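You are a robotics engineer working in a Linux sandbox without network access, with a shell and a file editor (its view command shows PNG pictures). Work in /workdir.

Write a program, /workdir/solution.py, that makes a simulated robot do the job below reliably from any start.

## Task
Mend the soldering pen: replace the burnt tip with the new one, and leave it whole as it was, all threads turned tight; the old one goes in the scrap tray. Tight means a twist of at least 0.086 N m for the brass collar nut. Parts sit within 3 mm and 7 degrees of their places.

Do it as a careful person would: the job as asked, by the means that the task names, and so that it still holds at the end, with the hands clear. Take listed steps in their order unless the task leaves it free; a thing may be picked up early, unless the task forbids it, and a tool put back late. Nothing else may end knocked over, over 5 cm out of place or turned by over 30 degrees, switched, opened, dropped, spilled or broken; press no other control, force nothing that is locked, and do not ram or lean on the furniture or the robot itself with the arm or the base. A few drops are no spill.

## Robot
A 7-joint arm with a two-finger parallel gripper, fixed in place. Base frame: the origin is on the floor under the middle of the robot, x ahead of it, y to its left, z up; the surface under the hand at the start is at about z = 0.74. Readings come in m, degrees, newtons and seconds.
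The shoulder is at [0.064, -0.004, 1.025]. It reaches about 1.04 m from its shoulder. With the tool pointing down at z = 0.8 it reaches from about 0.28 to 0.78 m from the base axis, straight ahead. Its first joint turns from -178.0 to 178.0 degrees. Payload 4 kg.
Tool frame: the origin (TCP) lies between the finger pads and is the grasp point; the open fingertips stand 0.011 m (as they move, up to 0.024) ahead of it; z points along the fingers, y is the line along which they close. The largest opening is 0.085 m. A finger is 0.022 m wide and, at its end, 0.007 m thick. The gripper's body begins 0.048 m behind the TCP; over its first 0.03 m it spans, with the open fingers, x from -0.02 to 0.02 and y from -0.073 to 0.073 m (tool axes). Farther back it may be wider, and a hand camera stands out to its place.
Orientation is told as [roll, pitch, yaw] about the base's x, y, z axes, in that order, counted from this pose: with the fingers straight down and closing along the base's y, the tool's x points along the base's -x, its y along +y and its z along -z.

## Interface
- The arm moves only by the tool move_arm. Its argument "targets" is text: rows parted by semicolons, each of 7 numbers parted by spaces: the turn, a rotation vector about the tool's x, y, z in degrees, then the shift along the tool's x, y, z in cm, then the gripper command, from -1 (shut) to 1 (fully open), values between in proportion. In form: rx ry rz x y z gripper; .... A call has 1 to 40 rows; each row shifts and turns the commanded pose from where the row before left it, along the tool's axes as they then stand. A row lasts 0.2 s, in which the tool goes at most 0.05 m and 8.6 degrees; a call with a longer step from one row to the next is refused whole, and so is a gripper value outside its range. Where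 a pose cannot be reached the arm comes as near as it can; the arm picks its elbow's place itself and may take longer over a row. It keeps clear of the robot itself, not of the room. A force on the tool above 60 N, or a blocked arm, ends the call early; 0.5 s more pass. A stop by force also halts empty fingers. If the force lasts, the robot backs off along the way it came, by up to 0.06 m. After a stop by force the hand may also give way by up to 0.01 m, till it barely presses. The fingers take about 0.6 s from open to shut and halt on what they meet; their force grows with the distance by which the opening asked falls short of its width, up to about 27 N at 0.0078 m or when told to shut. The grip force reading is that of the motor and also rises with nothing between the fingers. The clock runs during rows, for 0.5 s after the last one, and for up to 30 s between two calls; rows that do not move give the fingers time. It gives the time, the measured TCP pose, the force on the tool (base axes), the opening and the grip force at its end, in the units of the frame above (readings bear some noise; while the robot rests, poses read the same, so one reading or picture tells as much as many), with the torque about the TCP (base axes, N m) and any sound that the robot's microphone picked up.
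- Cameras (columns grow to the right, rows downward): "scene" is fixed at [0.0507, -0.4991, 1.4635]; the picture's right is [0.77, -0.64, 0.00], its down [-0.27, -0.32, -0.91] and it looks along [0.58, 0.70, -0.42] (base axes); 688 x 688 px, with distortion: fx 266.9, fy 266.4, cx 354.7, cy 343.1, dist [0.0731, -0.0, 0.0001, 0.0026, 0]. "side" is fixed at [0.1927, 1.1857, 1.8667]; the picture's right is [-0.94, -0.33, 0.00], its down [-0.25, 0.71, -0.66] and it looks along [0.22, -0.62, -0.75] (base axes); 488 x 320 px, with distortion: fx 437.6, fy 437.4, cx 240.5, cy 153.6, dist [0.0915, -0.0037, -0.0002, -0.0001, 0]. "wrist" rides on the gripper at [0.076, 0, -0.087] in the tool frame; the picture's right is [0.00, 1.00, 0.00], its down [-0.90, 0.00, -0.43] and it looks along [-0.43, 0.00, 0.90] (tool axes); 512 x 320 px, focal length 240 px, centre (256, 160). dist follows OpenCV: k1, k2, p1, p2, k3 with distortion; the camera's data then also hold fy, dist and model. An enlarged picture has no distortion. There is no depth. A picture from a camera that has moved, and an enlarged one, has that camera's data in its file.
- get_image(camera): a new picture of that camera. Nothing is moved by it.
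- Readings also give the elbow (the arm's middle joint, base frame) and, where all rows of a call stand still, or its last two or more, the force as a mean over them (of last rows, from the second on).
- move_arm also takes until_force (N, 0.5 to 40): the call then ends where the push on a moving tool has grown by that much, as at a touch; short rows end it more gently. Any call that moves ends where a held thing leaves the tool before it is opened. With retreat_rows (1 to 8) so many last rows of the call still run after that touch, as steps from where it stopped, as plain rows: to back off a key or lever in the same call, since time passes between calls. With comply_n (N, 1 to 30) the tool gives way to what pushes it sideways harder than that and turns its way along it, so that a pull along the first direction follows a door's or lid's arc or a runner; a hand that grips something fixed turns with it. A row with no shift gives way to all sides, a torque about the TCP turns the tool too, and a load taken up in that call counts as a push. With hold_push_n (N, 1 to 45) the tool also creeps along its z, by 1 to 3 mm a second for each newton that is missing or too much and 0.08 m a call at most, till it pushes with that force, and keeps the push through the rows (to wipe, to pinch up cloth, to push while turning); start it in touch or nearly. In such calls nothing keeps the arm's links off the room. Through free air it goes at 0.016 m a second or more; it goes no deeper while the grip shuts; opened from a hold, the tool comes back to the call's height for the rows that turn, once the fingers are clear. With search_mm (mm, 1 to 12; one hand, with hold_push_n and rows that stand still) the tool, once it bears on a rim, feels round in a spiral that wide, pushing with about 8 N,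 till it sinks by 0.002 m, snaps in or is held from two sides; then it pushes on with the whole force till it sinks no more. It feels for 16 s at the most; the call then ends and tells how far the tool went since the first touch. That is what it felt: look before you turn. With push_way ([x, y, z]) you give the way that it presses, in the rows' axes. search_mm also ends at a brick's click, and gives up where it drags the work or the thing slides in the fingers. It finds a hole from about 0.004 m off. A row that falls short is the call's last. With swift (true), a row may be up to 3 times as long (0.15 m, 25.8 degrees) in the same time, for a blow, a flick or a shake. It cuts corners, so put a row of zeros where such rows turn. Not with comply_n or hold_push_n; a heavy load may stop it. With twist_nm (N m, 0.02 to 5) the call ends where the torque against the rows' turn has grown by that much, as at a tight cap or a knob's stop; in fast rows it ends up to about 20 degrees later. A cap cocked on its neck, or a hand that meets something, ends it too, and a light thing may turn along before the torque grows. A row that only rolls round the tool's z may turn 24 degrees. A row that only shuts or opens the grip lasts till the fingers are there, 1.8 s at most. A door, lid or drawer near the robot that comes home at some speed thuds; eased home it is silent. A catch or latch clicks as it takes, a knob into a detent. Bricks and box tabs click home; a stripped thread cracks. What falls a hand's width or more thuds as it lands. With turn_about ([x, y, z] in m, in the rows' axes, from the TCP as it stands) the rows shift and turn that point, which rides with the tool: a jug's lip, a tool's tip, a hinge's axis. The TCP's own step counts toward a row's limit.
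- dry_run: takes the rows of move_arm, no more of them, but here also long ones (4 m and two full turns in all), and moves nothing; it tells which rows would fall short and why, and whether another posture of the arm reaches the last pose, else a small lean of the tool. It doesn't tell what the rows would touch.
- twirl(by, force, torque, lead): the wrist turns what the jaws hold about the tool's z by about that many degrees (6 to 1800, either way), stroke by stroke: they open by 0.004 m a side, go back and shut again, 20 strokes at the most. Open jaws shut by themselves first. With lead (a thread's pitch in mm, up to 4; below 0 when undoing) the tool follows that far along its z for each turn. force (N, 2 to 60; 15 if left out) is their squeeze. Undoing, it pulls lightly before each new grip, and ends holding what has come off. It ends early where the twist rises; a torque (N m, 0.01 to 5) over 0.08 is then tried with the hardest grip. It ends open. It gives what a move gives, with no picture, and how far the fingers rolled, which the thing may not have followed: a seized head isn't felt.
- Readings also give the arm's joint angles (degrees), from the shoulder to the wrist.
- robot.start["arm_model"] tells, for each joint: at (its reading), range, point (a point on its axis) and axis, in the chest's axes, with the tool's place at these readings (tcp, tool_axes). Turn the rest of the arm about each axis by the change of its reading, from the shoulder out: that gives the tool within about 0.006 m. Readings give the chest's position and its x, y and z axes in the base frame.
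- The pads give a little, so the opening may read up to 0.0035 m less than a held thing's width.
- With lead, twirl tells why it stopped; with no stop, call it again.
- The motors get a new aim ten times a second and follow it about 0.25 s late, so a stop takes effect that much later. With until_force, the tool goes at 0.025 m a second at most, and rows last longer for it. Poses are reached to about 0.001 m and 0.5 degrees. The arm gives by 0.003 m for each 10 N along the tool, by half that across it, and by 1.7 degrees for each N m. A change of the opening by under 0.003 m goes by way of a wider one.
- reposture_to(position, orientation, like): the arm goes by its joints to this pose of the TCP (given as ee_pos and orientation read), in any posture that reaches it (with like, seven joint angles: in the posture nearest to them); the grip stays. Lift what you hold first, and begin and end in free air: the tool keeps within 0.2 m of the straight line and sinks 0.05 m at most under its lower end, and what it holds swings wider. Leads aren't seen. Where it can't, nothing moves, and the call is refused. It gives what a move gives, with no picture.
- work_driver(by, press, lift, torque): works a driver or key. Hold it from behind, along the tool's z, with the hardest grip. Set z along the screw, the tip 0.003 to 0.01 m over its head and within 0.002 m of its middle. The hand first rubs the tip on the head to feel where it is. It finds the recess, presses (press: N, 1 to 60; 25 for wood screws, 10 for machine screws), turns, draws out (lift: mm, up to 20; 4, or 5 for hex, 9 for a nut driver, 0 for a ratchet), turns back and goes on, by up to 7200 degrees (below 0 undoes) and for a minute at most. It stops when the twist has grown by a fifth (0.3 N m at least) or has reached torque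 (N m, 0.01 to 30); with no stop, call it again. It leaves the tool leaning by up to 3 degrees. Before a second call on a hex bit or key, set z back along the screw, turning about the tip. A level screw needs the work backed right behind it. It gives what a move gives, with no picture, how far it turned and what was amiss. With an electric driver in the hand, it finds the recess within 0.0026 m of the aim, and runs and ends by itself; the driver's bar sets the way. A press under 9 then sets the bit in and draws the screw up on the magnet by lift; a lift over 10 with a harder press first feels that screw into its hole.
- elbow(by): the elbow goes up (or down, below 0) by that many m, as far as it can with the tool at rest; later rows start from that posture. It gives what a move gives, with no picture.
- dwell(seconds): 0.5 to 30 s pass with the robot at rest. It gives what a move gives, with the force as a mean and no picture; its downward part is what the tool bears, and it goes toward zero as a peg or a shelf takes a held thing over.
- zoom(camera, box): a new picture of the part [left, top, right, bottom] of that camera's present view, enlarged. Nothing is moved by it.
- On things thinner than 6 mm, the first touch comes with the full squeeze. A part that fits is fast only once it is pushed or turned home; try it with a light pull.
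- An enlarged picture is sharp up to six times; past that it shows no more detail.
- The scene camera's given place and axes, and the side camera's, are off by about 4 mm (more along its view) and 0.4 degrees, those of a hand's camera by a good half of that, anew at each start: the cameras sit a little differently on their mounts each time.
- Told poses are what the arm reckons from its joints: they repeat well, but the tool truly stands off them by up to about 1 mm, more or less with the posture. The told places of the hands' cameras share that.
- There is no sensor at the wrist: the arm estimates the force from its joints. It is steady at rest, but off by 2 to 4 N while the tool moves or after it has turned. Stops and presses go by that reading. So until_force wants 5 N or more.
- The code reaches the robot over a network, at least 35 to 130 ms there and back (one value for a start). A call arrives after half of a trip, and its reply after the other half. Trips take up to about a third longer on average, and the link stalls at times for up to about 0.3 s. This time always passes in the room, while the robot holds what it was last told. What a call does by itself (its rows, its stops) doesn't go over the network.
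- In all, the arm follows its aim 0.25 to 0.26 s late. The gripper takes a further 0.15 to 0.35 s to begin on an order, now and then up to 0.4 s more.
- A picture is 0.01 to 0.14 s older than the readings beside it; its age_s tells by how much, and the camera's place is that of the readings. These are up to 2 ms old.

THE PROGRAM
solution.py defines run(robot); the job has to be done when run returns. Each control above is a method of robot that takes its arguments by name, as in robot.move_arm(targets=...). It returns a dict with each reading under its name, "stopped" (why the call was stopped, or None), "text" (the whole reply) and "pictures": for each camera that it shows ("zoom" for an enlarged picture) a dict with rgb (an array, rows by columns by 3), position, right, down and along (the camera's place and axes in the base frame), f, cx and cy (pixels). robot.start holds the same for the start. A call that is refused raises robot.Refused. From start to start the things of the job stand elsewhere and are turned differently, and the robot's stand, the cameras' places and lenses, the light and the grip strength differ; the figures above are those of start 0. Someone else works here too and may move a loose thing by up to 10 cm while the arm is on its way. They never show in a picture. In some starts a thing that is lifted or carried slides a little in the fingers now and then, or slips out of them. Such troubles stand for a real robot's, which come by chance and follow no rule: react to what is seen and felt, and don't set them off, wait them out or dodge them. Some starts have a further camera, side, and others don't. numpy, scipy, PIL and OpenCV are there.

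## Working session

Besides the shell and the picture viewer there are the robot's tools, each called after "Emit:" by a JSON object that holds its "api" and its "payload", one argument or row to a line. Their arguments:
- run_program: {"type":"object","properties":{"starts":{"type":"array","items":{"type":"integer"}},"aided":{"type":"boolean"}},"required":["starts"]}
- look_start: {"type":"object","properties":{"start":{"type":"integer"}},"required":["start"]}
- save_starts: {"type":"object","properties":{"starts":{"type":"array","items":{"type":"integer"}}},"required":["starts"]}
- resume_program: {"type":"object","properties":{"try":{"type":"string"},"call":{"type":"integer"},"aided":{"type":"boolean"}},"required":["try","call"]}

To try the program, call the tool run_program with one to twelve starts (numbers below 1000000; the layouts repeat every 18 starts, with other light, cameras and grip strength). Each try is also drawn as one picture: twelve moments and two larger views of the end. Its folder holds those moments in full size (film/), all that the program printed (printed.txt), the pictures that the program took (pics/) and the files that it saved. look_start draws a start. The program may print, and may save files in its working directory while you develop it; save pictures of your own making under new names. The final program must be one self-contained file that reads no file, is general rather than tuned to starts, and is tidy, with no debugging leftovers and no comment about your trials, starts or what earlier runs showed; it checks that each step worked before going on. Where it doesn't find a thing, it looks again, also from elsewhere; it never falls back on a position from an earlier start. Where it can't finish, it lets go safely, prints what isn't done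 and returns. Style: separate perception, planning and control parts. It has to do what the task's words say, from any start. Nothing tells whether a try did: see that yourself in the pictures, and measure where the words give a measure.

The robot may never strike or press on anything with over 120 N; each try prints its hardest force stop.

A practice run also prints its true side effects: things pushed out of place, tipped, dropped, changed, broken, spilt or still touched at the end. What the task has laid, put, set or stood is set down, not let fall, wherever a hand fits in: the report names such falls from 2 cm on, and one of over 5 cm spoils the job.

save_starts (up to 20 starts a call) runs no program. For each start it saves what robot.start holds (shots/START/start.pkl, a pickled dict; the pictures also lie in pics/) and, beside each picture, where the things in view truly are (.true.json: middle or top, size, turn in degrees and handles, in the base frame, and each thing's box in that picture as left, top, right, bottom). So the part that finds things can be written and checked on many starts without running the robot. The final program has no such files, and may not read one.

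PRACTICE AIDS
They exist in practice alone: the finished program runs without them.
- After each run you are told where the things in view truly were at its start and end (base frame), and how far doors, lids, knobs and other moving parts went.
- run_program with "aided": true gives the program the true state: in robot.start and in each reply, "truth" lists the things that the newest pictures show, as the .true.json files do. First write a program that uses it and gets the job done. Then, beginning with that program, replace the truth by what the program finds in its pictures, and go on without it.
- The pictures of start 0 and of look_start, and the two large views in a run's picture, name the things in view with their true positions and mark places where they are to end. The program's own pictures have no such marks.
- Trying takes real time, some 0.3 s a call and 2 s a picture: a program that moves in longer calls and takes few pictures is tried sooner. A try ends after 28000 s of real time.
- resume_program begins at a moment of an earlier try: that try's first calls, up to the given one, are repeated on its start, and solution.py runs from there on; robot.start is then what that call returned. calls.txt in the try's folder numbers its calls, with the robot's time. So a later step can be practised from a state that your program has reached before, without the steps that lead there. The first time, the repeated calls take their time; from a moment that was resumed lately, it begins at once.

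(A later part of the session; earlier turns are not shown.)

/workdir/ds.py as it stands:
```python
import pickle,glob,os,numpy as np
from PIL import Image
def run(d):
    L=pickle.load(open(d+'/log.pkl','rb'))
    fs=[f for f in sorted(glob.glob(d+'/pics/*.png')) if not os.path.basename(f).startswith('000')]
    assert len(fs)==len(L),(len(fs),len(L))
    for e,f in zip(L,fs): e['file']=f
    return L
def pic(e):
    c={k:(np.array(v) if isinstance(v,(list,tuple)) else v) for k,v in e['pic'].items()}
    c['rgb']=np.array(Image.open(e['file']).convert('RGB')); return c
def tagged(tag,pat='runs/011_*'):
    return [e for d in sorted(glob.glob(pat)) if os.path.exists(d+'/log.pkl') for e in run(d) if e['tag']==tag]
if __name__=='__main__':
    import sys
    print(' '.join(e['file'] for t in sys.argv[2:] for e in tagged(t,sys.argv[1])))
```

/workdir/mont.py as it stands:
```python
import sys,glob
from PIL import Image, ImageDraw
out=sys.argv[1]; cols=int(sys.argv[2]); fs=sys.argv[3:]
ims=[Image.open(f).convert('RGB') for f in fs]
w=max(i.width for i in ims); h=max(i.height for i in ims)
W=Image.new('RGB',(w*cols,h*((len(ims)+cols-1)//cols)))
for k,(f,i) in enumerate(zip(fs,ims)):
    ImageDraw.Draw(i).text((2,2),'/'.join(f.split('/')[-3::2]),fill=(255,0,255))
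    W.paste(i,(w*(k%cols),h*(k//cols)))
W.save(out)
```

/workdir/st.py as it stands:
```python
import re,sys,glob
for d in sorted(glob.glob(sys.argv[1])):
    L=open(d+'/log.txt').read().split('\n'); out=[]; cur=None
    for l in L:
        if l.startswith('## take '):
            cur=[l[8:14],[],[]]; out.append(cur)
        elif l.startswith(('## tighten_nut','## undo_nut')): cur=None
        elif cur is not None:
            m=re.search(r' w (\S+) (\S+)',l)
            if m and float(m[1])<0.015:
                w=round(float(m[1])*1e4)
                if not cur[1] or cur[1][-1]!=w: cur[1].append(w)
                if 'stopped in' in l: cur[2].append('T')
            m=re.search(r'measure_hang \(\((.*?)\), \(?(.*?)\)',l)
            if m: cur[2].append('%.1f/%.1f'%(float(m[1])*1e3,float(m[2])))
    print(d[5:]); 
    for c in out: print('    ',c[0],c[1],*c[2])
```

Emit:
{"api": "run_program", "payload": {
  "starts": [25,37,43,30,100,101,102,103,104,105,106,107],
  "aided": true
}}

```text
start 25: the program ran to its end; ended at 472 s after 329 calls; force stops 0; side effects: none; picture: runs/023_start25/film.png
truly, at the start (base frame, m): new tip middle [0.452, 0.327, 0.772], turned -87.0 degrees; steel barrel middle [0.55, 0.25, 0.902], turned -90.0 degrees; brass collar nut middle [0.55, 0.25, 0.875], turned -90.0 degrees; burnt tip middle [0.55, 0.25, 0.922], turned -90.0 degrees; scrap top [0.535, 0.078, 0.744], turned -97.0 degrees
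truly, at the end (base frame, m): new tip middle [0.55, 0.249, 0.922], turned -96.0 degrees; steel barrel middle [0.55, 0.25, 0.902], turned -49.0 degrees; brass collar nut middle [0.55, 0.25, 0.875], turned 75.0 degrees; burnt tip middle [0.526, 0.086, 0.748], turned -126.0 degrees; scrap top [0.534, 0.078, 0.744], turned -97.0 degrees; wooden tip rest middle [0.522, 0.33, 0.751], turned -87.0 degrees; scrap tray middle [0.534, 0.078, 0.749], turned -97.0 degrees; tip leaflet middle [0.766, 0.213, 0.873], turned -86.0 degrees; blue patch plug middle [0.432, -0.066, 0.746], turned 0.0 degrees
end t 472.3 calls 329

start 37: the program ran to its end; ended at 505 s after 345 calls; force stops 0; side effects: none; picture: runs/023_start37/film.png
truly, at the start (base frame, m): new tip middle [0.308, 0.626, 0.772], turned -100.0 degrees; steel barrel middle [0.45, 0.45, 0.902], turned -90.0 degrees; brass collar nut middle [0.45, 0.45, 0.875], turned -90.0 degrees; burnt tip middle [0.45, 0.45, 0.922], turned -90.0 degrees; scrap top [0.416, 0.284, 0.744], turned -115.0 degrees
truly, at the end (base frame, m): new tip middle [0.45, 0.45, 0.922], turned -120.0 degrees; steel barrel middle [0.45, 0.45, 0.902], turned -109.0 degrees; brass collar nut middle [0.45, 0.45, 0.875], turned 115.0 degrees; burnt tip middle [0.406, 0.285, 0.748], turned -97.0 degrees; scrap top [0.415, 0.284, 0.744], turned -115.0 degrees; scrap tray middle [0.415, 0.284, 0.749], turned -115.0 degrees; blue patch plug middle [0.332, 0.134, 0.746], turned 0.0 degrees; red patch plug middle [0.426, 0.137, 0.746], turned 0.0 degrees; yellow patch plug middle [0.285, 0.124, 0.746], turned 0.0 degrees; wooden tip rest middle [0.377, 0.613, 0.751], turned -100.0 degrees; tip leaflet middle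 [0.711, 0.438, 0.873], turned -93.0 degrees
end t 505.3 calls 345

start 43: the program ran to its end; ended at 478 s after 327 calls; force stops 0; side effects: none; picture: runs/023_start43/film.png
truly, at the start (base frame, m): new tip middle [0.452, 0.327, 0.772], turned -87.0 degrees; steel barrel middle [0.55, 0.25, 0.902], turned -90.0 degrees; brass collar nut middle [0.55, 0.25, 0.875], turned -90.0 degrees; scrap top [0.535, 0.078, 0.744], turned -97.0 degrees
truly, at the end (base frame, m): new tip middle [0.55, 0.25, 0.922], turned -96.0 degrees; steel barrel middle [0.55, 0.25, 0.902], turned -81.0 degrees; brass collar nut middle [0.55, 0.25, 0.875], turned 68.0 degrees; burnt tip middle [0.533, 0.082, 0.748], turned -124.0 degrees; scrap top [0.535, 0.079, 0.744], turned -97.0 degrees; wooden tip rest middle [0.522, 0.331, 0.751], turned -87.0 degrees; scrap tray middle [0.535, 0.079, 0.749], turned -97.0 degrees; tip leaflet middle [0.766, 0.213, 0.873], turned -86.0 degrees; blue patch plug middle [0.432, -0.066, 0.746], turned 0.0 degrees
end t 477.7 calls 327

start 30: the program ran to its end; ended at 506 s after 324 calls; force stops 0; side effects: none; picture: runs/023_start30/film.png
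truly, at the start (base frame, m): new tip middle [0.396, 0.461, 0.772], turned -87.0 degrees; steel barrel middle [0.45, 0.3, 0.902], turned -90.0 degrees; brass collar nut middle [0.45, 0.3, 0.875], turned -90.0 degrees; scrap top [0.439, 0.167, 0.744], turned -68.0 degrees
truly, at the end (base frame, m): new tip middle [0.45, 0.3, 0.922], turned -101.0 degrees; steel barrel middle [0.45, 0.3, 0.902], turned -73.0 degrees; brass collar nut middle [0.45, 0.3, 0.875], turned 37.0 degrees; burnt tip middle [0.429, 0.164, 0.748], turned 83.0 degrees; scrap top [0.439, 0.167, 0.744], turned -68.0 degrees; scrap tray middle [0.439, 0.167, 0.749], turned -68.0 degrees; wooden tip rest middle [0.466, 0.464, 0.751], turned -87.0 degrees; blue patch plug middle [0.332, -0.016, 0.746], turned 0.0 degrees; tip leaflet middle [0.709, 0.261, 0.873], turned -97.0 degrees; red patch plug middle [0.426, -0.013, 0.746], turned 0.0 degrees
end t 505.9 calls 324

start 100: the program ran to its end; ended at 473 s after 321 calls; force stops 0; side effects: none; picture: runs/023_start100/film.png
truly, at the start (base frame, m): new tip middle [0.375, 0.536, 0.772], turned -79.0 degrees; steel barrel middle [0.45, 0.4, 0.902], turned -90.0 degrees; brass collar nut middle [0.45, 0.4, 0.875], turned -90.0 degrees; scrap top [0.348, 0.272, 0.744], turned -90.0 degrees; scrap tray middle [0.348, 0.272, 0.749], turned -90.0 degrees
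truly, at the end (base frame, m): new tip middle [0.45, 0.4, 0.922], turned -92.0 degrees; steel barrel middle [0.45, 0.4, 0.902], turned -108.0 degrees; brass collar nut middle [0.45, 0.4, 0.875], turned 21.0 degrees; burnt tip middle [0.343, 0.266, 0.748], turned -85.0 degrees; scrap top [0.348, 0.271, 0.744], turned -90.0 degrees; scrap tray middle [0.348, 0.271, 0.749], turned -90.0 degrees; blue patch plug middle [0.332, 0.084, 0.746], turned 0.0 degrees; tip leaflet middle [0.693, 0.359, 0.873], turned -92.0 degrees; wooden tip rest middle [0.443, 0.55, 0.751], turned -79.0 degrees; red patch plug middle [0.426, 0.087, 0.746], turned 0.0 degrees; yellow patch plug middle [0.285, 0.074, 0.746], turned 0.0 degrees
end t 473.2 calls 321

start 101: the program ran to its end; ended at 507 s after 329 calls; force stops 0; side effects: none; picture: runs/023_start101/film.png
truly, at the start (base frame, m): new tip middle [0.441, 0.479, 0.772], turned -100.0 degrees; steel barrel middle [0.6, 0.35, 0.902], turned -90.0 degrees; brass collar nut middle [0.6, 0.35, 0.875], turned -90.0 degrees; scrap top [0.584, 0.224, 0.744], turned -127.0 degrees; yellow patch plug middle [0.435, 0.024, 0.746], turned 0.0 degrees
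truly, at the end (base frame, m): new tip middle [0.6, 0.35, 0.922], turned -118.0 degrees; steel barrel middle [0.6, 0.35, 0.902], turned -76.0 degrees; brass collar nut middle [0.6, 0.35, 0.875], turned 104.0 degrees; burnt tip middle [0.582, 0.229, 0.748], turned -117.0 degrees; scrap top [0.584, 0.223, 0.744], turned -127.0 degrees; scrap tray middle [0.584, 0.223, 0.749], turned -127.0 degrees; wooden tip rest middle [0.51, 0.466, 0.751], turned -100.0 degrees; blue patch plug middle [0.482, 0.034, 0.746], turned 0.0 degrees; yellow patch plug middle [0.435, 0.024, 0.746], turned 0.0 degrees; red patch plug middle [0.576, 0.037, 0.746], turned 0.0 degrees; tip leaflet middle [0.825, 0.348, 0.873], turned -89.0 degrees
end t 507.3 calls 329

start 102: the program ran to its end; ended at 525 s after 359 calls; force stops 0; side effects: none; picture: runs/023_start102/film.png
truly, at the start (base frame, m): new tip middle [0.396, 0.461, 0.772], turned -87.0 degrees; steel barrel middle [0.45, 0.3, 0.902], turned -90.0 degrees; brass collar nut middle [0.45, 0.3, 0.875], turned -90.0 degrees; scrap top [0.439, 0.167, 0.744], turned -68.0 degrees; scrap tray middle [0.439, 0.167, 0.749], turned -68.0 degrees
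truly, at the end (base frame, m): new tip middle [0.45, 0.3, 0.922], turned -99.0 degrees; steel barrel middle [0.451, 0.3, 0.902], turned -40.0 degrees; brass collar nut middle [0.45, 0.3, 0.875], turned 91.0 degrees; burnt tip middle [0.428, 0.162, 0.748], turned -94.0 degrees; scrap top [0.439, 0.168, 0.744], turned -68.0 degrees; scrap tray middle [0.439, 0.168, 0.749], turned -68.0 degrees; wooden tip rest middle [0.465, 0.464, 0.751], turned -87.0 degrees; blue patch plug middle [0.332, -0.016, 0.746], turned 0.0 degrees; tip leaflet middle [0.709, 0.262, 0.873], turned -97.0 degrees; red patch plug middle [0.426, -0.013, 0.746], turned 0.0 degrees
end t 525.4 calls 359

start 103: the program ran to its end; ended at 477 s after 327 calls; force stops 0; side effects: none; picture: runs/023_start103/film.png
truly, at the start (base frame, m): new tip middle [0.326, 0.449, 0.772], turned -97.0 degrees; steel barrel middle [0.45, 0.3, 0.902], turned -90.0 degrees; brass collar nut middle [0.45, 0.3, 0.875], turned -90.0 degrees; scrap top [0.352, 0.212, 0.744], turned -78.0 degrees
truly, at the end (base frame, m): new tip middle [0.45, 0.3, 0.922], turned -111.0 degrees; steel barrel middle [0.451, 0.3, 0.902], turned -74.0 degrees; brass collar nut middle [0.45, 0.3, 0.875], turned 13.0 degrees; burnt tip middle [0.34, 0.212, 0.748], turned -95.0 degrees; scrap top [0.352, 0.212, 0.744], turned -78.0 degrees; scrap tray middle [0.352, 0.212, 0.749], turned -78.0 degrees; wooden tip rest middle [0.395, 0.44, 0.751], turned -97.0 degrees; blue patch plug middle [0.332, -0.016, 0.746], turned 0.0 degrees; red patch plug middle [0.426, -0.013, 0.746], turned 0.0 degrees
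end t 477.1 calls 327

start 104: the program ran to its end; ended at 525 s after 352 calls; force stops 0; side effects: none; picture: runs/023_start104/film.png
truly, at the start (base frame, m): new tip middle [0.429, 0.544, 0.772], turned -103.0 degrees; steel barrel middle [0.55, 0.4, 0.902], turned -90.0 degrees; brass collar nut middle [0.55, 0.4, 0.875], turned -90.0 degrees; scrap top [0.466, 0.292, 0.744], turned -124.0 degrees; white patch plug middle [0.479, -0.066, 0.744], turned 0.0 degrees; blue patch lead middle [0.432, -0.085, 0.743]; red patch lead middle [0.526, -0.085, 0.743]; blue patch plug middle [0.432, 0.084, 0.746], turned 0.0 degrees; yellow patch plug middle [0.385, 0.074, 0.746], turned 0.0 degrees; black patch plug middle [0.573, -0.063, 0.746], turned 0.0 degrees; red patch plug middle [0.526, 0.087, 0.746], turned 0.0 degrees; yellow patch lead middle [0.385, -0.16, 0.742]; white patch lead middle [0.479, -0.235, 0.742]; blue patch plug middle [0.432, -0.254, 0.746], turned 0.0 degrees; red patch plug middle [0.526, -0.257, 0.746], turned 0.0 degrees; black patch lead middle [0.573, -0.235, 0.743]
truly, at the end (base frame, m): new tip middle [0.55, 0.4, 0.922], turned -116.0 degrees; steel barrel middle [0.549, 0.4, 0.902], turned -70.0 degrees; brass collar nut middle [0.55, 0.4, 0.875], turned 76.0 degrees; burnt tip middle [0.461, 0.29, 0.748], turned -86.0 degrees; scrap top [0.466, 0.292, 0.744], turned -124.0 degrees; scrap tray middle [0.466, 0.292, 0.749], turned -124.0 degrees; wooden tip rest middle [0.497, 0.528, 0.751], turned -103.0 degrees; blue patch plug middle [0.432, 0.084, 0.746], turned 0.0 degrees; tip leaflet middle [0.773, 0.37, 0.873], turned -96.0 degrees; red patch plug middle [0.526, 0.087, 0.746], turned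 0.0 degrees; yellow patch plug middle [0.385, 0.074, 0.746], turned 0.0 degrees
end t 524.7 calls 352

start 105: the program ran to its end; ended at 484 s after 326 calls; force stops 0; side effects: none; picture: runs/023_start105/film.png
truly, at the start (base frame, m): new tip middle [0.347, 0.499, 0.772], turned -81.0 degrees; steel barrel middle [0.45, 0.4, 0.902], turned -90.0 degrees; brass collar nut middle [0.45, 0.4, 0.875], turned -90.0 degrees; burnt tip middle [0.45, 0.4, 0.922], turned -90.0 degrees; scrap top [0.458, 0.283, 0.744], turned -70.0 degrees; red patch plug middle [0.426, 0.087, 0.746], turned 0.0 degrees
truly, at the end (base frame, m): new tip middle [0.45, 0.4, 0.922], turned -94.0 degrees; steel barrel middle [0.449, 0.4, 0.902], turned -64.0 degrees; brass collar nut middle [0.45, 0.4, 0.875], turned 68.0 degrees; burnt tip middle [0.454, 0.292, 0.748], turned -116.0 degrees; scrap top [0.458, 0.28, 0.744], turned -70.0 degrees; scrap tray middle [0.458, 0.28, 0.749], turned -70.0 degrees; wooden tip rest middle [0.416, 0.511, 0.751], turned -81.0 degrees; blue patch plug middle [0.332, 0.084, 0.746], turned 0.0 degrees; red patch plug middle [0.426, 0.087, 0.746], turned 0.0 degrees; tip leaflet middle [0.694, 0.397, 0.873], turned -86.0 degrees; yellow patch plug middle [0.285, 0.074, 0.746], turned 0.0 degrees
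end t 484.0 calls 326

start 106: the program ran to its end; ended at 476 s after 325 calls; force stops 0; side effects: none; picture: runs/023_start106/film.png
truly, at the start (base frame, m): new tip middle [0.453, 0.428, 0.772], turned -105.0 degrees; steel barrel middle [0.6, 0.3, 0.902], turned -90.0 degrees; brass collar nut middle [0.6, 0.3, 0.875], turned -90.0 degrees; scrap top [0.516, 0.176, 0.744], turned -118.0 degrees
truly, at the end (base frame, m): new tip middle [0.6, 0.3, 0.922], turned -122.0 degrees; steel barrel middle [0.6, 0.3, 0.902], turned -78.0 degrees; brass collar nut middle [0.6, 0.3, 0.875], turned -50.0 degrees; burnt tip middle [0.509, 0.188, 0.748], turned -127.0 degrees; scrap top [0.517, 0.177, 0.744], turned -118.0 degrees; scrap tray middle [0.517, 0.177, 0.749], turned -118.0 degrees; wooden tip rest middle [0.521, 0.41, 0.751], turned -105.0 degrees; blue patch plug middle [0.482, -0.016, 0.746], turned 0.0 degrees; yellow patch plug middle [0.435, -0.026, 0.746], turned 0.0 degrees; red patch plug middle [0.576, -0.013, 0.746], turned 0.0 degrees
end t 475.8 calls 325

start 107: the program ran to its end; ended at 505 s after 368 calls; force stops 0; side effects: none; picture: runs/023_start107/film.png
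truly, at the start (base frame, m): new tip middle [0.456, 0.42, 0.772], turned -109.0 degrees; steel barrel middle [0.45, 0.3, 0.902], turned -90.0 degrees; brass collar nut middle [0.45, 0.3, 0.875], turned -90.0 degrees; burnt tip middle [0.45, 0.3, 0.922], turned -90.0 degrees; scrap top [0.452, 0.139, 0.744], turned -100.0 degrees
truly, at the end (base frame, m): new tip middle [0.45, 0.3, 0.922], turned -88.0 degrees; steel barrel middle [0.45, 0.3, 0.902], turned -70.0 degrees; brass collar nut middle [0.45, 0.3, 0.875], turned -35.0 degrees; burnt tip middle [0.444, 0.142, 0.748], turned -110.0 degrees; scrap top [0.452, 0.141, 0.744], turned -100.0 degrees; scrap tray middle [0.452, 0.141, 0.749], turned -100.0 degrees; wooden tip rest middle [0.522, 0.397, 0.751], turned -109.0 degrees; blue patch plug middle [0.332, -0.016, 0.746], turned 0.0 degrees; red patch plug middle [0.426, -0.013, 0.746], turned 0.0 degrees
Setback while trying to fit the new tip: the new tip slid down in the fingers.
end t 505.4 calls 368
```

```bash
cd /workdir; python3 st.py 'runs/02[03]*' | awk '/start/{s=$1;next}{print s,$0}' | grep -v "^020_start25"; grep -n "^!! take \|^!! bring" -B12 -A1 runs/023_start107/log.txt | cut -c1-300; for s in 37 102 104; do grep -n "## tighten_nut" -A200 runs/023_start$s/log.txt | grep "spin_nut\|measure_nut_rise\|twist"; grep -c "## spin_nut" runs/023_start$s/log.txt; done
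```

```text
020_start16      barrel [112, 108] T 40.2/1.0 40.2/0.9 40.1/0.9 T 39.8/0.9
020_start16      burnt  [79, 77] 26.5/0.8 26.6/0.9 T
020_start16      new ti [77] 28.2/0.7 26.2/0.9 26.1/0.9 T 26.0/1.0
020_start16      barrel [108] 39.1/0.9 39.1/0.9 39.1/0.9 T 39.2/0.6
020_start21      barrel [113] 38.0/0.9 38.0/1.0 37.9/1.0 T 37.9/0.9
020_start21      burnt  [76] 26.2/0.8 26.2/0.8 T
020_start21      new ti [76] 27.5/0.7 26.2/0.8 26.3/0.8 T 27.4/0.8
020_start21      barrel [113, 108, 103] 37.9/0.9 37.9/1.0 37.9/1.0 T 37.9/0.7
020_start27      barrel [111, 107] T 39.4/0.9 39.4/0.9 39.3/0.9 T 38.8/0.9
020_start27      burnt  [80] 27.1/0.8 27.1/0.8 T
020_start27      new ti [80] 25.5/0.9 25.6/0.9 25.6/0.8 T 25.5/0.9
020_start27      barrel [105] 39.1/0.9 39.1/0.9 39.1/1.0 T 39.2/0.6
020_start28      barrel [112, 108] T 39.0/1.0 39.0/0.9 39.0/0.9 T 39.0/0.9
020_start28      burnt  [80] 27.0/0.8 27.0/0.8 T
020_start28      new ti [80] 25.3/1.0 25.3/0.9 25.3/0.9 T 25.3/0.9
020_start28      barrel [104] 39.2/0.9 39.2/0.9 39.2/1.0 T 39.2/0.6
020_start29      barrel [112, 109, 104] T 38.1/0.9 38.2/0.9 38.2/0.9 T 37.9/0.9
020_start29      burnt  [80] 25.9/0.8 25.8/0.8 T
020_start29      new ti [77] 26.8/0.8 26.8/0.9 26.8/0.9 T 26.8/0.9
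020_start29      barrel [104] 38.8/0.9 38.8/1.0 38.8/1.0 T 38.7/0.7
020_start30      barrel [112, 104] T 38.6/1.0 38.6/0.9 38.6/0.9 T 38.1/0.9
020_start30      burnt  [80] 26.7/0.8 26.6/0.8 T
020_start30      new ti [80] 26.9/1.0 27.0/0.8 27.0/0.8 T 26.9/0.8
020_start30      barrel [108, 104] 45.1/0.9 45.1/0.9 T 44.9/0.9
020_start30      barrel [104] 38.7/0.9 38.8/1.0 38.8/0.9 T 38.7/0.6
020_start35      barrel [112, 109] T 39.1/0.9 39.1/0.9 39.1/0.8 T 39.1/0.9
020_start35      burnt  [79] 26.6/0.9 26.6/0.8 T
020_start35      new ti [76] 28.2/0.8 28.3/0.9 28.3/0.8 T 28.2/0.8
020_start35      barrel [109, 112] 39.7/0.9 39.7/1.0 39.7/1.0 T 39.7/0.7
020_start36      barrel [112, 109] T 37.6/1.0 37.6/0.9 37.6/0.9 T 37.6/0.9
020_start36      burnt  [80] 27.5/0.8 27.4/0.8 T
020_start36      new ti [80] 25.9/1.0 25.9/0.9 25.9/0.9 T 25.9/0.9
020_start36      barrel [102] 38.0/0.9 38.0/1.0 38.0/1.0 T 38.1/0.7
020_start42      barrel [113] T 38.7/1.0 38.7/0.9 38.7/0.9 T 38.4/0.9
020_start42      burnt  [80] 27.4/0.8 27.4/0.8 T
020_start42      new ti [76] 27.9/1.0 27.9/0.9 27.9/0.9 T 27.9/1.0
020_start42      barrel [113] 39.4/0.9 39.4/1.0 39.4/0.9 T 39.5/0.7
020_start43      barrel [108, 64] T 60.1/0.2
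020_start43      barrel [112, 104] T 37.9/1.0 37.9/0.9 37.9/0.9 T 37.8/0.9
020_start43      burnt  [80] 26.0/0.8 25.9/0.8 T
020_start43      new ti [80] 27.4/1.0 28.6/0.8 28.5/0.7 T 27.3/1.0
020_start43      barrel [104] 38.8/0.9 38.8/0.9 38.8/0.9 T 38.8/0.6
023_start100      barrel [104] 37.7/1.0 37.7/0.9 37.7/0.9 T 37.6/0.9
023_start100      burnt  [81] 26.5/0.8 26.4/0.8 T
023_start100      new ti [81] 27.4/1.0 27.4/0.9 27.4/0.9 T 27.4/0.9
023_start100      barrel [104] 38.2/0.9 38.2/1.0 38.2/1.0 T 38.2/0.7
023_start101      barrel [113, 109, 105] T 39.9/0.9 39.9/0.9 39.9/0.9 T 39.7/0.9
023_start101      burnt  [74] 26.1/0.8 26.0/0.9 T
023_start101      new ti [74] 27.7/0.7 26.6/1.0 26.6/0.9 T 26.6/0.8
023_start101      barrel [105] 38.0/0.9 38.1/1.0 38.1/1.0 T 38.2/0.7
023_start102      barrel [112] T 39.3/0.9 39.3/0.9 39.3/0.9 T 38.8/0.9
023_start102      burnt  [81] 26.0/0.9 26.0/0.8 T
023_start102      new ti [81] 26.1/1.0 26.2/0.9 26.2/0.9 T 26.1/1.0
023_start102      barrel [112] 37.9/0.9 37.9/1.0 37.9/0.9 T 38.1/0.7
023_start103      barrel [112, 108] T 38.1/1.0 38.1/0.9 38.1/0.9 T 38.1/0.9
023_start103      burnt  [80] 26.9/0.8 26.9/0.8 T
023_start103      new ti [76] 26.3/0.9 26.3/0.8 26.3/1.0 T 27.3/0.7
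023_start103      barrel [108, 104] 38.7/0.9 38.7/1.0 38.7/0.9 T 38.6/0.7
023_start104      barrel [112, 103] T 40.5/1.0 40.5/0.9 40.5/0.9 T 40.5/0.9
023_start104      burnt  [79] 26.7/0.8 26.6/0.8 T
023_start104      new ti [76] 26.3/0.8 26.3/0.9 26.3/0.9 T 26.2/0.8
023_start104      barrel [103] 38.7/0.9 38.7/0.9 38.7/0.9 T 38.7/0.7
023_start105      barrel [113, 105] T 39.0/1.0 39.0/0.9 39.0/0.9 T 38.6/0.9
023_start105      burnt  [82] 25.7/0.8 25.7/0.8 T
023_start105      new ti [82] 25.4/0.9 25.4/0.8 25.4/0.9 T 25.4/0.8
023_start105      barrel [105] 38.1/0.9 38.2/1.0 38.2/1.0 T 38.4/0.6
023_start106      barrel [110, 103] T 38.4/1.0 38.4/0.9 38.4/0.9 T 38.1/0.9
023_start106      burnt  [80, 76] 26.1/0.8 26.1/0.8 T
023_start106      new ti [76] 26.4/0.7 26.4/0.9 26.4/0.9 T 26.4/1.0
023_start106      barrel [103] 37.6/0.9 37.7/0.9 37.7/1.0 T 37.6/0.6
023_start107      barrel [112, 108] T 37.9/0.9 37.9/0.9 37.9/0.9 T 37.9/0.9
023_start107      burnt  [80] 26.5/0.9 26.5/0.8 T
023_start107      new ti [76] 51.6/0.7 51.2/0.8 26.2/0.9 T 26.2/0.9
023_start107      new ti [76] 27.5/0.6 26.6/0.9 26.6/0.9 T 26.6/0.8
023_start107      barrel [108] 37.8/0.9 37.9/1.0 37.8/0.9 T 38.0/0.7
023_start25      barrel [112] T 38.9/0.9 38.8/0.9 38.8/0.9 T 38.5/0.9
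023_start25      burnt  [77] 26.5/0.9 26.5/0.8
023_start25      new ti [80] 26.1/1.0 26.2/0.9 26.1/0.9 T 26.1/1.0
023_start25      barrel [112] 37.6/0.9 37.6/0.9 37.6/0.9 T 37.3/0.6
023_start30      barrel [112, 108] T 38.2/0.9 38.2/0.9 38.2/0.9 T 37.9/0.9
023_start30      burnt  [80] 27.2/0.8 27.1/0.8 T
023_start30      new ti [80] 26.7/1.0 26.8/0.8 26.8/0.9 T 26.4/0.8
023_start30      barrel [104] 39.5/0.9 39.5/1.0 39.5/0.9 T 39.3/0.7
023_start37      barrel [104] T 38.7/0.8 38.7/0.9 38.7/0.9 T 38.7/0.8
023_start37      burnt  [80] 27.5/0.8 27.5/0.8 T
023_start37      new ti [80] 26.9/0.9 26.9/0.9 26.9/0.9 T 26.9/0.9
023_start37      barrel [108] 39.7/0.9 39.7/0.9 39.7/0.9 T 39.7/0.6
023_start43      barrel [104] T 38.7/0.9 38.7/0.9 38.6/0.9 T 38.7/0.9
023_start43      burnt  [76] 27.1/0.8 26.9/0.8 T
023_start43      new ti [80] 25.6/1.0 25.7/0.8 25.7/0.8 T 25.5/1.0
023_start43      barrel [104] 38.4/0.9 38.4/1.0 38.4/0.9 T 37.6/0.7
247-170 move 246.2 [0.4553, 0.4202, 0.8285] [-0.1, 0.0, 4.6] F [0.9, -1.1, -0.7] -0.12 w 0.0336 0.0 [-25, 22, 122]    
248-171 move 247.2 [0.4554, 0.4205, 0.795] [-0.1, 0.0, 4.6] F [1.3, 0.0, 1.6] -0.09 w 0.0336 0.1 [-24, 24, 122]    
249-172 move 248.5 [0.4557, 0.4203, 0.7756] [-0.1, 0.0, 4.6] F [-0.3, 0.0, -0.2] 0.01 w 0.0336 0.1 [-23, 23, 122] 12   
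250-## grip new tip 
251-173 move 249.9 [0.4557, 0.4205, 0.7759] [-0.1, 0.0, 5.0] F [-1.2, 0.2, -1.5] -0.02 w 0.0076 43.0 [-23, 23, 122]     | new ([0.456, 0.42, 0.773], -109.0, 0)
252-## work_free 
253-174 move 251.4 [0.4555, 0.4202, 0.7912] [0.0, -0.1, 5.0] F [0.4, -1.4, -1.3] -0.3 w 0.0076 42.7 [-24, 23, 122] 6    | new ([0.455, 0.42, 0.788], -109.0, 0)
254-175 move 253.3 [0.4553, 0.4207, 0.8229] [0.0, -0.1, 5.0] F [-0.9, 0.1, -0.9] 0.12 w 0.0076 43.1 [-24, 22, 123] 12    | new ([0.455, 0.42, 0.82], -109.0, 0)
255-## hang 
256-176 dwel 254.4 [0.4552, 0.4208, 0.8229] [-0.1, 0.0, 5.0] F [0.0, 1.4, -1.3] 0.18 w 0.0076 42.7 [-24, 22, 123]    
257-177 zoom [158, 146, 346, 264] 
258-   > measure_hang ((0.051553188859689694), (0.7256640389768318))
259:!! take Setback('the new tip slid down in the fingers')
260-!! fit Setback('the new tip slid down in the fingers')
350-   > measure_nut_rise ((0.006014488651875705), (0.9733104599354638))
351-## spin_nut 0.0033 15 
391-   > measure_nut_rise ((0.0026789415388305785), (0.9731598764347671))
392-## spin_nut 0.0023276093025848066 15 
422-   > measure_nut_rise ((0.0005585247780795019), (0.9683862633780639))
467-   = twist 0.263
474-   > measure_nut_rise ((6.604184255138409e-05), (0.9778695065819911))
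4
372-   > measure_nut_rise ((0.0059901958109020575), (0.9685009404356227))
373-## spin_nut 0.0033 15 
413-   > measure_nut_rise ((0.002456699348813077), (0.9642874837581421))
414-## spin_nut 0.002329727177801375 15 
444-   > measure_nut_rise ((-4.762593850783573e-05), (0.9353246360193324))
484-   = twist 0.21600000000000003
491-   > measure_nut_rise ((-0.0018239294667961624), (0.798578461142756))
5
353-   > measure_nut_rise ((0.006086964320804578), (0.953989357451899))
354-## spin_nut 0.0033 15 
394-   > measure_nut_rise ((0.0027431590463841238), (0.9715972027698565))
395-## spin_nut 0.0025338179303395817 15 
430-   > measure_nut_rise ((0.00034387712770793627), (0.9841885729692007))
474-   = twist 0.27399999999999997
481-   > measure_nut_rise ((9.031553128877624e-05), (0.9722964116232701))
4
```

```bash
cd /workdir && python3 - <<'E'
import ds,subprocess
f=[e['file'] for e in ds.run('runs/023_start107') if e['tag'].startswith('fit') and e['tag'].endswith('hang')][:3]
f+=[e['file'] for e in ds.run('runs/023_start102') if e['tag'].endswith('nut_rise')][-2:]
f+=[e['file'] for e in ds.run('runs/020_start43') if e['tag'].startswith('fit') and e['tag'].endswith('hang')][1:2]
subprocess.run(['python3','mont.py','/tmp/m.png','3',*f])
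E
grep -n "## cinch_nut" -A50 runs/023_start102/log.txt | cut -c1-230
```

```text
445:## cinch_nut 
446-314 move 479.1 [0.4503, 0.3002, 0.9013] [0.1, 0.0, -4.2] F [1.2, -0.1, -0.2] 0.01 w 0.0343 0.1 [-60, 42, 104]    
447-315 move 480.5 [0.45, 0.301, 0.9013] [-0.1, -0.3, -4.2] F [0.7, -0.9, -0.1] 0.01 w 0.0216 22.1 [-59, 42, 104]    
448-316 move 481.3 [0.4502, 0.3011, 0.9013] [-0.1, 0.0, -11.3] F [1.9, -0.1, -0.7] 0.04 w 0.0216 21.5 [-58, 41, 98]     | nut ([0.45, 0.3, 0.876], -107.0, 0)
449-317 move 482.1 [0.4502, 0.301, 0.9013] [-0.1, 0.1, -18.5] F [0.8, -1.3, -0.4] 0.06 w 0.0216 21.1 [-56, 39, 92]     | nut ([0.45, 0.3, 0.876], -115.0, 0)
450-318 move 482.9 [0.4502, 0.301, 0.9013] [-0.1, 0.1, -25.3] F [0.4, -0.9, 1.0] 0.04 w 0.0216 21.6 [-54, 38, 86]     | nut ([0.45, 0.3, 0.876], -121.0, 0)
451-319 move 483.8 [0.4502, 0.301, 0.9013] [-0.1, 0.1, -32.5] F [1.1, -0.4, 0.1] -0.01 w 0.0216 21.5 [-52, 36, 80]     | nut ([0.45, 0.3, 0.876], -129.0, 0)
452-320 move 484.6 [0.4503, 0.301, 0.9013] [-0.1, 0.1, -39.2] F [0.0, 0.0, -0.5] -0.11 w 0.0216 21.4 [-51, 35, 74]     | nut ([0.45, 0.3, 0.876], -135.0, 0)
453-321 move 485.4 [0.4503, 0.301, 0.9013] [-0.1, 0.2, -46.1] F [1.0, -1.0, 1.0] -0.16 w 0.0216 21.8 [-49, 34, 69]     | nut ([0.45, 0.3, 0.876], -142.0, 0)
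454-322 move 486.2 [0.4503, 0.3009, 0.9013] [-0.1, 0.2, -53.3] F [-0.5, -0.3, 1.4] -0.12 w 0.0216 22.0 [-47, 32, 62]     | nut ([0.45, 0.3, 0.876], -149.0, 0)
455-323 move 487.0 [0.4502, 0.3011, 0.9013] [-0.2, -0.2, -60.5] F [-0.5, -0.4, 0.2] -0.08 w 0.0216 21.6 [-45, 31, 56]     | nut ([0.45, 0.3, 0.876], -157.0, 0)
456-324 move 487.8 [0.4503, 0.3011, 0.9013] [-0.2, -0.2, -67.2] F [0.7, -0.2, 1.0] -0.12 w 0.0216 21.4 [-43, 30, 51]     | nut ([0.45, 0.3, 0.876], -163.0, 0)
457-325 move 488.6 [0.4503, 0.3011, 0.9013] [-0.2, -0.2, -74.4] F [0.6, 0.0, 2.0] -0.18 w 0.0216 21.9 [-41, 28, 45]     | nut ([0.45, 0.3, 0.876], -171.0, 0)
458-326 move 489.4 [0.4503, 0.3011, 0.9013] [-0.2, -0.2, -81.5] F [0.3, -0.3, 0.3] -0.14 w 0.0216 21.6 [-39, 27, 39]     | nut ([0.45, 0.3, 0.876], -178.0, 0)
459-327 move 490.2 [0.4503, 0.3011, 0.9013] [-0.1, -0.2, -88.2] F [-0.1, -1.7, 1.9] -0.12 w 0.0216 22.3 [-38, 26, 33]     | nut ([0.45, 0.3, 0.876], 176.0, 0)
460-328 move 491.1 [0.4503, 0.3011, 0.9013] [-0.1, -0.2, -95.5] F [0.0, 0.2, 1.5] -0.23 w 0.0216 21.4 [-37, 25, 26]     | nut ([0.45, 0.3, 0.876], 168.0, 0)
461-329 move 491.9 [0.4503, 0.3011, 0.9013] [-0.1, -0.2, -102.3] F [0.3, -0.8, 2.0] -0.27 w 0.0216 21.9 [-35, 24, 20]     | nut ([0.45, 0.3, 0.876], 161.0, 0)
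462-330 move 492.8 [0.4503, 0.3011, 0.9013] [-0.1, -0.2, -109.6] F [-0.5, -0.5, 2.0] -0.27 w 0.0216 21.9 [-33, 22, 14]     | nut ([0.45, 0.3, 0.876], 154.0, 0)
463-331 move 493.6 [0.4504, 0.3011, 0.9013] [-0.1, -0.2, -116.4] F [0.9, -0.5, 2.1] -0.19 w 0.0216 21.9 [-31, 21, 9]     | nut ([0.45, 0.3, 0.876], 147.0, 0)
464-332 move 494.4 [0.4504, 0.3011, 0.9013] [-0.1, -0.2, -123.6] F [0.3, 0.1, 1.6] -0.15 w 0.0216 21.6 [-30, 20, 2]     | nut ([0.45, 0.3, 0.876], 140.0, 0)
465-333 move 495.3 [0.4504, 0.3011, 0.9013] [-0.1, -0.2, -130.3] F [0.7, -1.6, 1.3] -0.21 w 0.0216 21.9 [-28, 18, -3]     | nut ([0.45, 0.3, 0.875], 133.0, 0)
466-334 move 496.1 [0.4504, 0.301, 0.9012] [-0.1, -0.2, -137.2] F [-0.1, -0.4, 1.4] -0.21 w 0.0216 21.9 [-26, 17, -9]     | nut ([0.45, 0.3, 0.875], 126.0, 0)
467-335 move 496.9 [0.4504, 0.301, 0.9012] [-0.1, -0.2, -144.2] F [-0.2, 0.4, 1.6] -0.07 w 0.0216 22.1 [-24, 16, -15]     | nut ([0.45, 0.3, 0.875], 119.0, 0)
468-336 move 497.7 [0.4504, 0.301, 0.9012] [-0.1, -0.1, -151.3] F [-0.7, -0.8, 2.1] -0.04 w 0.0216 20.9 [-22, 14, -21]     | nut ([0.45, 0.3, 0.875], 112.0, 0)
469-337 move 498.5 [0.4504, 0.301, 0.9012] [-0.1, -0.2, -158.2] F [-0.3, -1.0, 2.2] 0.12 w 0.0216 21.3 [-20, 13, -27]     | nut ([0.45, 0.3, 0.875], 105.0, 0)
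470-338 move 499.4 [0.4505, 0.301, 0.9012] [-0.1, -0.2, -165.0] F [-0.7, -0.7, 2.0] 0.03 w 0.0216 21.4 [-18, 12, -32]     | nut ([0.45, 0.3, 0.875], 98.0, 0)
471-339 move 500.2 [0.4502, 0.3011, 0.9013] [0.3, -0.1, -172.4] F [-0.6, -1.9, 2.5] -0.04 w 0.0216 22.3 [-16, 11, -39]    
472-340 move 501.4 [0.4502, 0.3011, 0.9013] [0.3, -0.1, -172.4] F [-0.2, -1.5, 2.3] -0.11 w 0.0343 0.0 [-16, 11, -39]    
473-341 move 504.4 [0.4502, 0.3009, 0.9016] [0.0, -0.3, -4.1] F [0.8, -0.4, -1.1] -0.11 w 0.0343 0.1 [-88, 65, 88]    
474-342 move 505.1 [0.4499, 0.3007, 0.9] [-0.4, 0.2, -4.2] F [1.0, 0.4, 0.3] -0.03 w 0.0343 0.0 [-88, 65, 88]    
475-343 move 506.4 [0.4499, 0.3009, 0.9001] [-0.4, 0.2, -4.3] F [1.6, 0.5, 0.2] -0.03 w 0.0213 21.6 [-88, 65, 88]    
476-344 move 507.3 [0.4499, 0.3008, 0.9004] [-0.4, 0.2, -11.1] F [1.2, 0.2, 0.0] 0.05 w 0.0203 20.8 [-87, 64, 82]     | nut ([0.45, 0.3, 0.875], 97.0, 0)
477-345 move 508.1 [0.4497, 0.3008, 0.9005] [-0.3, 0.2, -18.0] F [1.0, 0.7, 0.9] 0.13 w 0.0208 21.0 [-86, 63, 76]     | nut ([0.45, 0.3, 0.875], 93.0, 0)
478-346 move 508.9 [0.4504, 0.3005, 0.9007] [-0.1, 0.3, -25.1] F [-0.4, 0.4, 0.2] 0.17 w 0.0213 22.4 [-85, 62, 69]     | nut ([0.45, 0.3, 0.875], 92.0, 0)
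479-347 move 509.7 [0.4503, 0.3005, 0.9007] [-0.1, 0.2, -32.2] F [0.4, -0.1, 0.1] 0.08 w 0.0216 22.9 [-84, 61, 63]     | nut ([0.45, 0.3, 0.875], 91.0, 0)
480-348 move 510.7 [0.4504, 0.3004, 0.9007] [-0.2, 0.2, -39.2] F [1.1, -0.3, 1.4] 0.14 w 0.0216 22.8 [-82, 60, 56]    
481-349 move 511.5 [0.4503, 0.3004, 0.9008] [-0.2, 0.2, -46.3] F [0.6, -1.1, 1.3] 0.06 w 0.0213 21.9 [-82, 60, 50]    
482-350 move 512.3 [0.4503, 0.3003, 0.9008] [-0.2, 0.2, -53.1] F [0.1, 0.2, 1.1] 0.11 w 0.0203 20.9 [-80, 59, 44]    
483-351 move 513.1 [0.4502, 0.3004, 0.9008] [-0.2, 0.1, -60.1] F [0.5, -0.6, 1.3] 0.08 w 0.0213 21.6 [-79, 58, 37]    
484-   = twist 0.21600000000000003
485-## nut_rise 
486-352 move 514.3 [0.4501, 0.3004, 0.9009] [-0.2, 0.1, -60.4] F [0.3, -1.3, 1.3] -0.15 w 0.0341 0.0 [-79, 57, 37]    
487-353 move 515.9 [0.4504, 0.3001, 0.9004] [0.1, 0.3, -4.2] F [2.1, -0.3, -0.6] -0.09 w 0.0341 0.0 [-90, 66, 88]    
488-354 move 516.7 [0.4499, 0.3014, 0.9001] [-0.4, 0.1, -4.4] F [1.4, 0.1, -0.9] -0.06 w 0.0341 0.1 [-90, 66, 88]    
489-355 dwel 517.8 [0.45, 0.3012, 0.9001] [-0.4, 0.1, -4.4] F [1.7, 0.1, -0.6] -0.08 w 0.0341 0.2 [-90, 66, 88]    
490-356 zoom [187, 152, 317, 233] 
491-   > measure_nut_rise ((-0.0018239294667961624), (0.798578461142756))
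492-## leave_nut 
493-357 move 519.1 [0.4501, 0.3004, 0.9805] [-0.1, 0.0, -4.4] F [1.0, -1.0, -0.6] -0.05 w 0.0341 0.1 [-94, 61, 92]    
494-358 elbo 522.8 [0.4505, 0.3012, 0.9803] [-0.1, -0.1, -4.4] F [1.2, -0.2, -0.5] 0.01 w 0.0341 0.1 [-4, 2, 136]   {'out of reach, approached as far as the arm can': 'row 1'} 
495-## withdraw 
```

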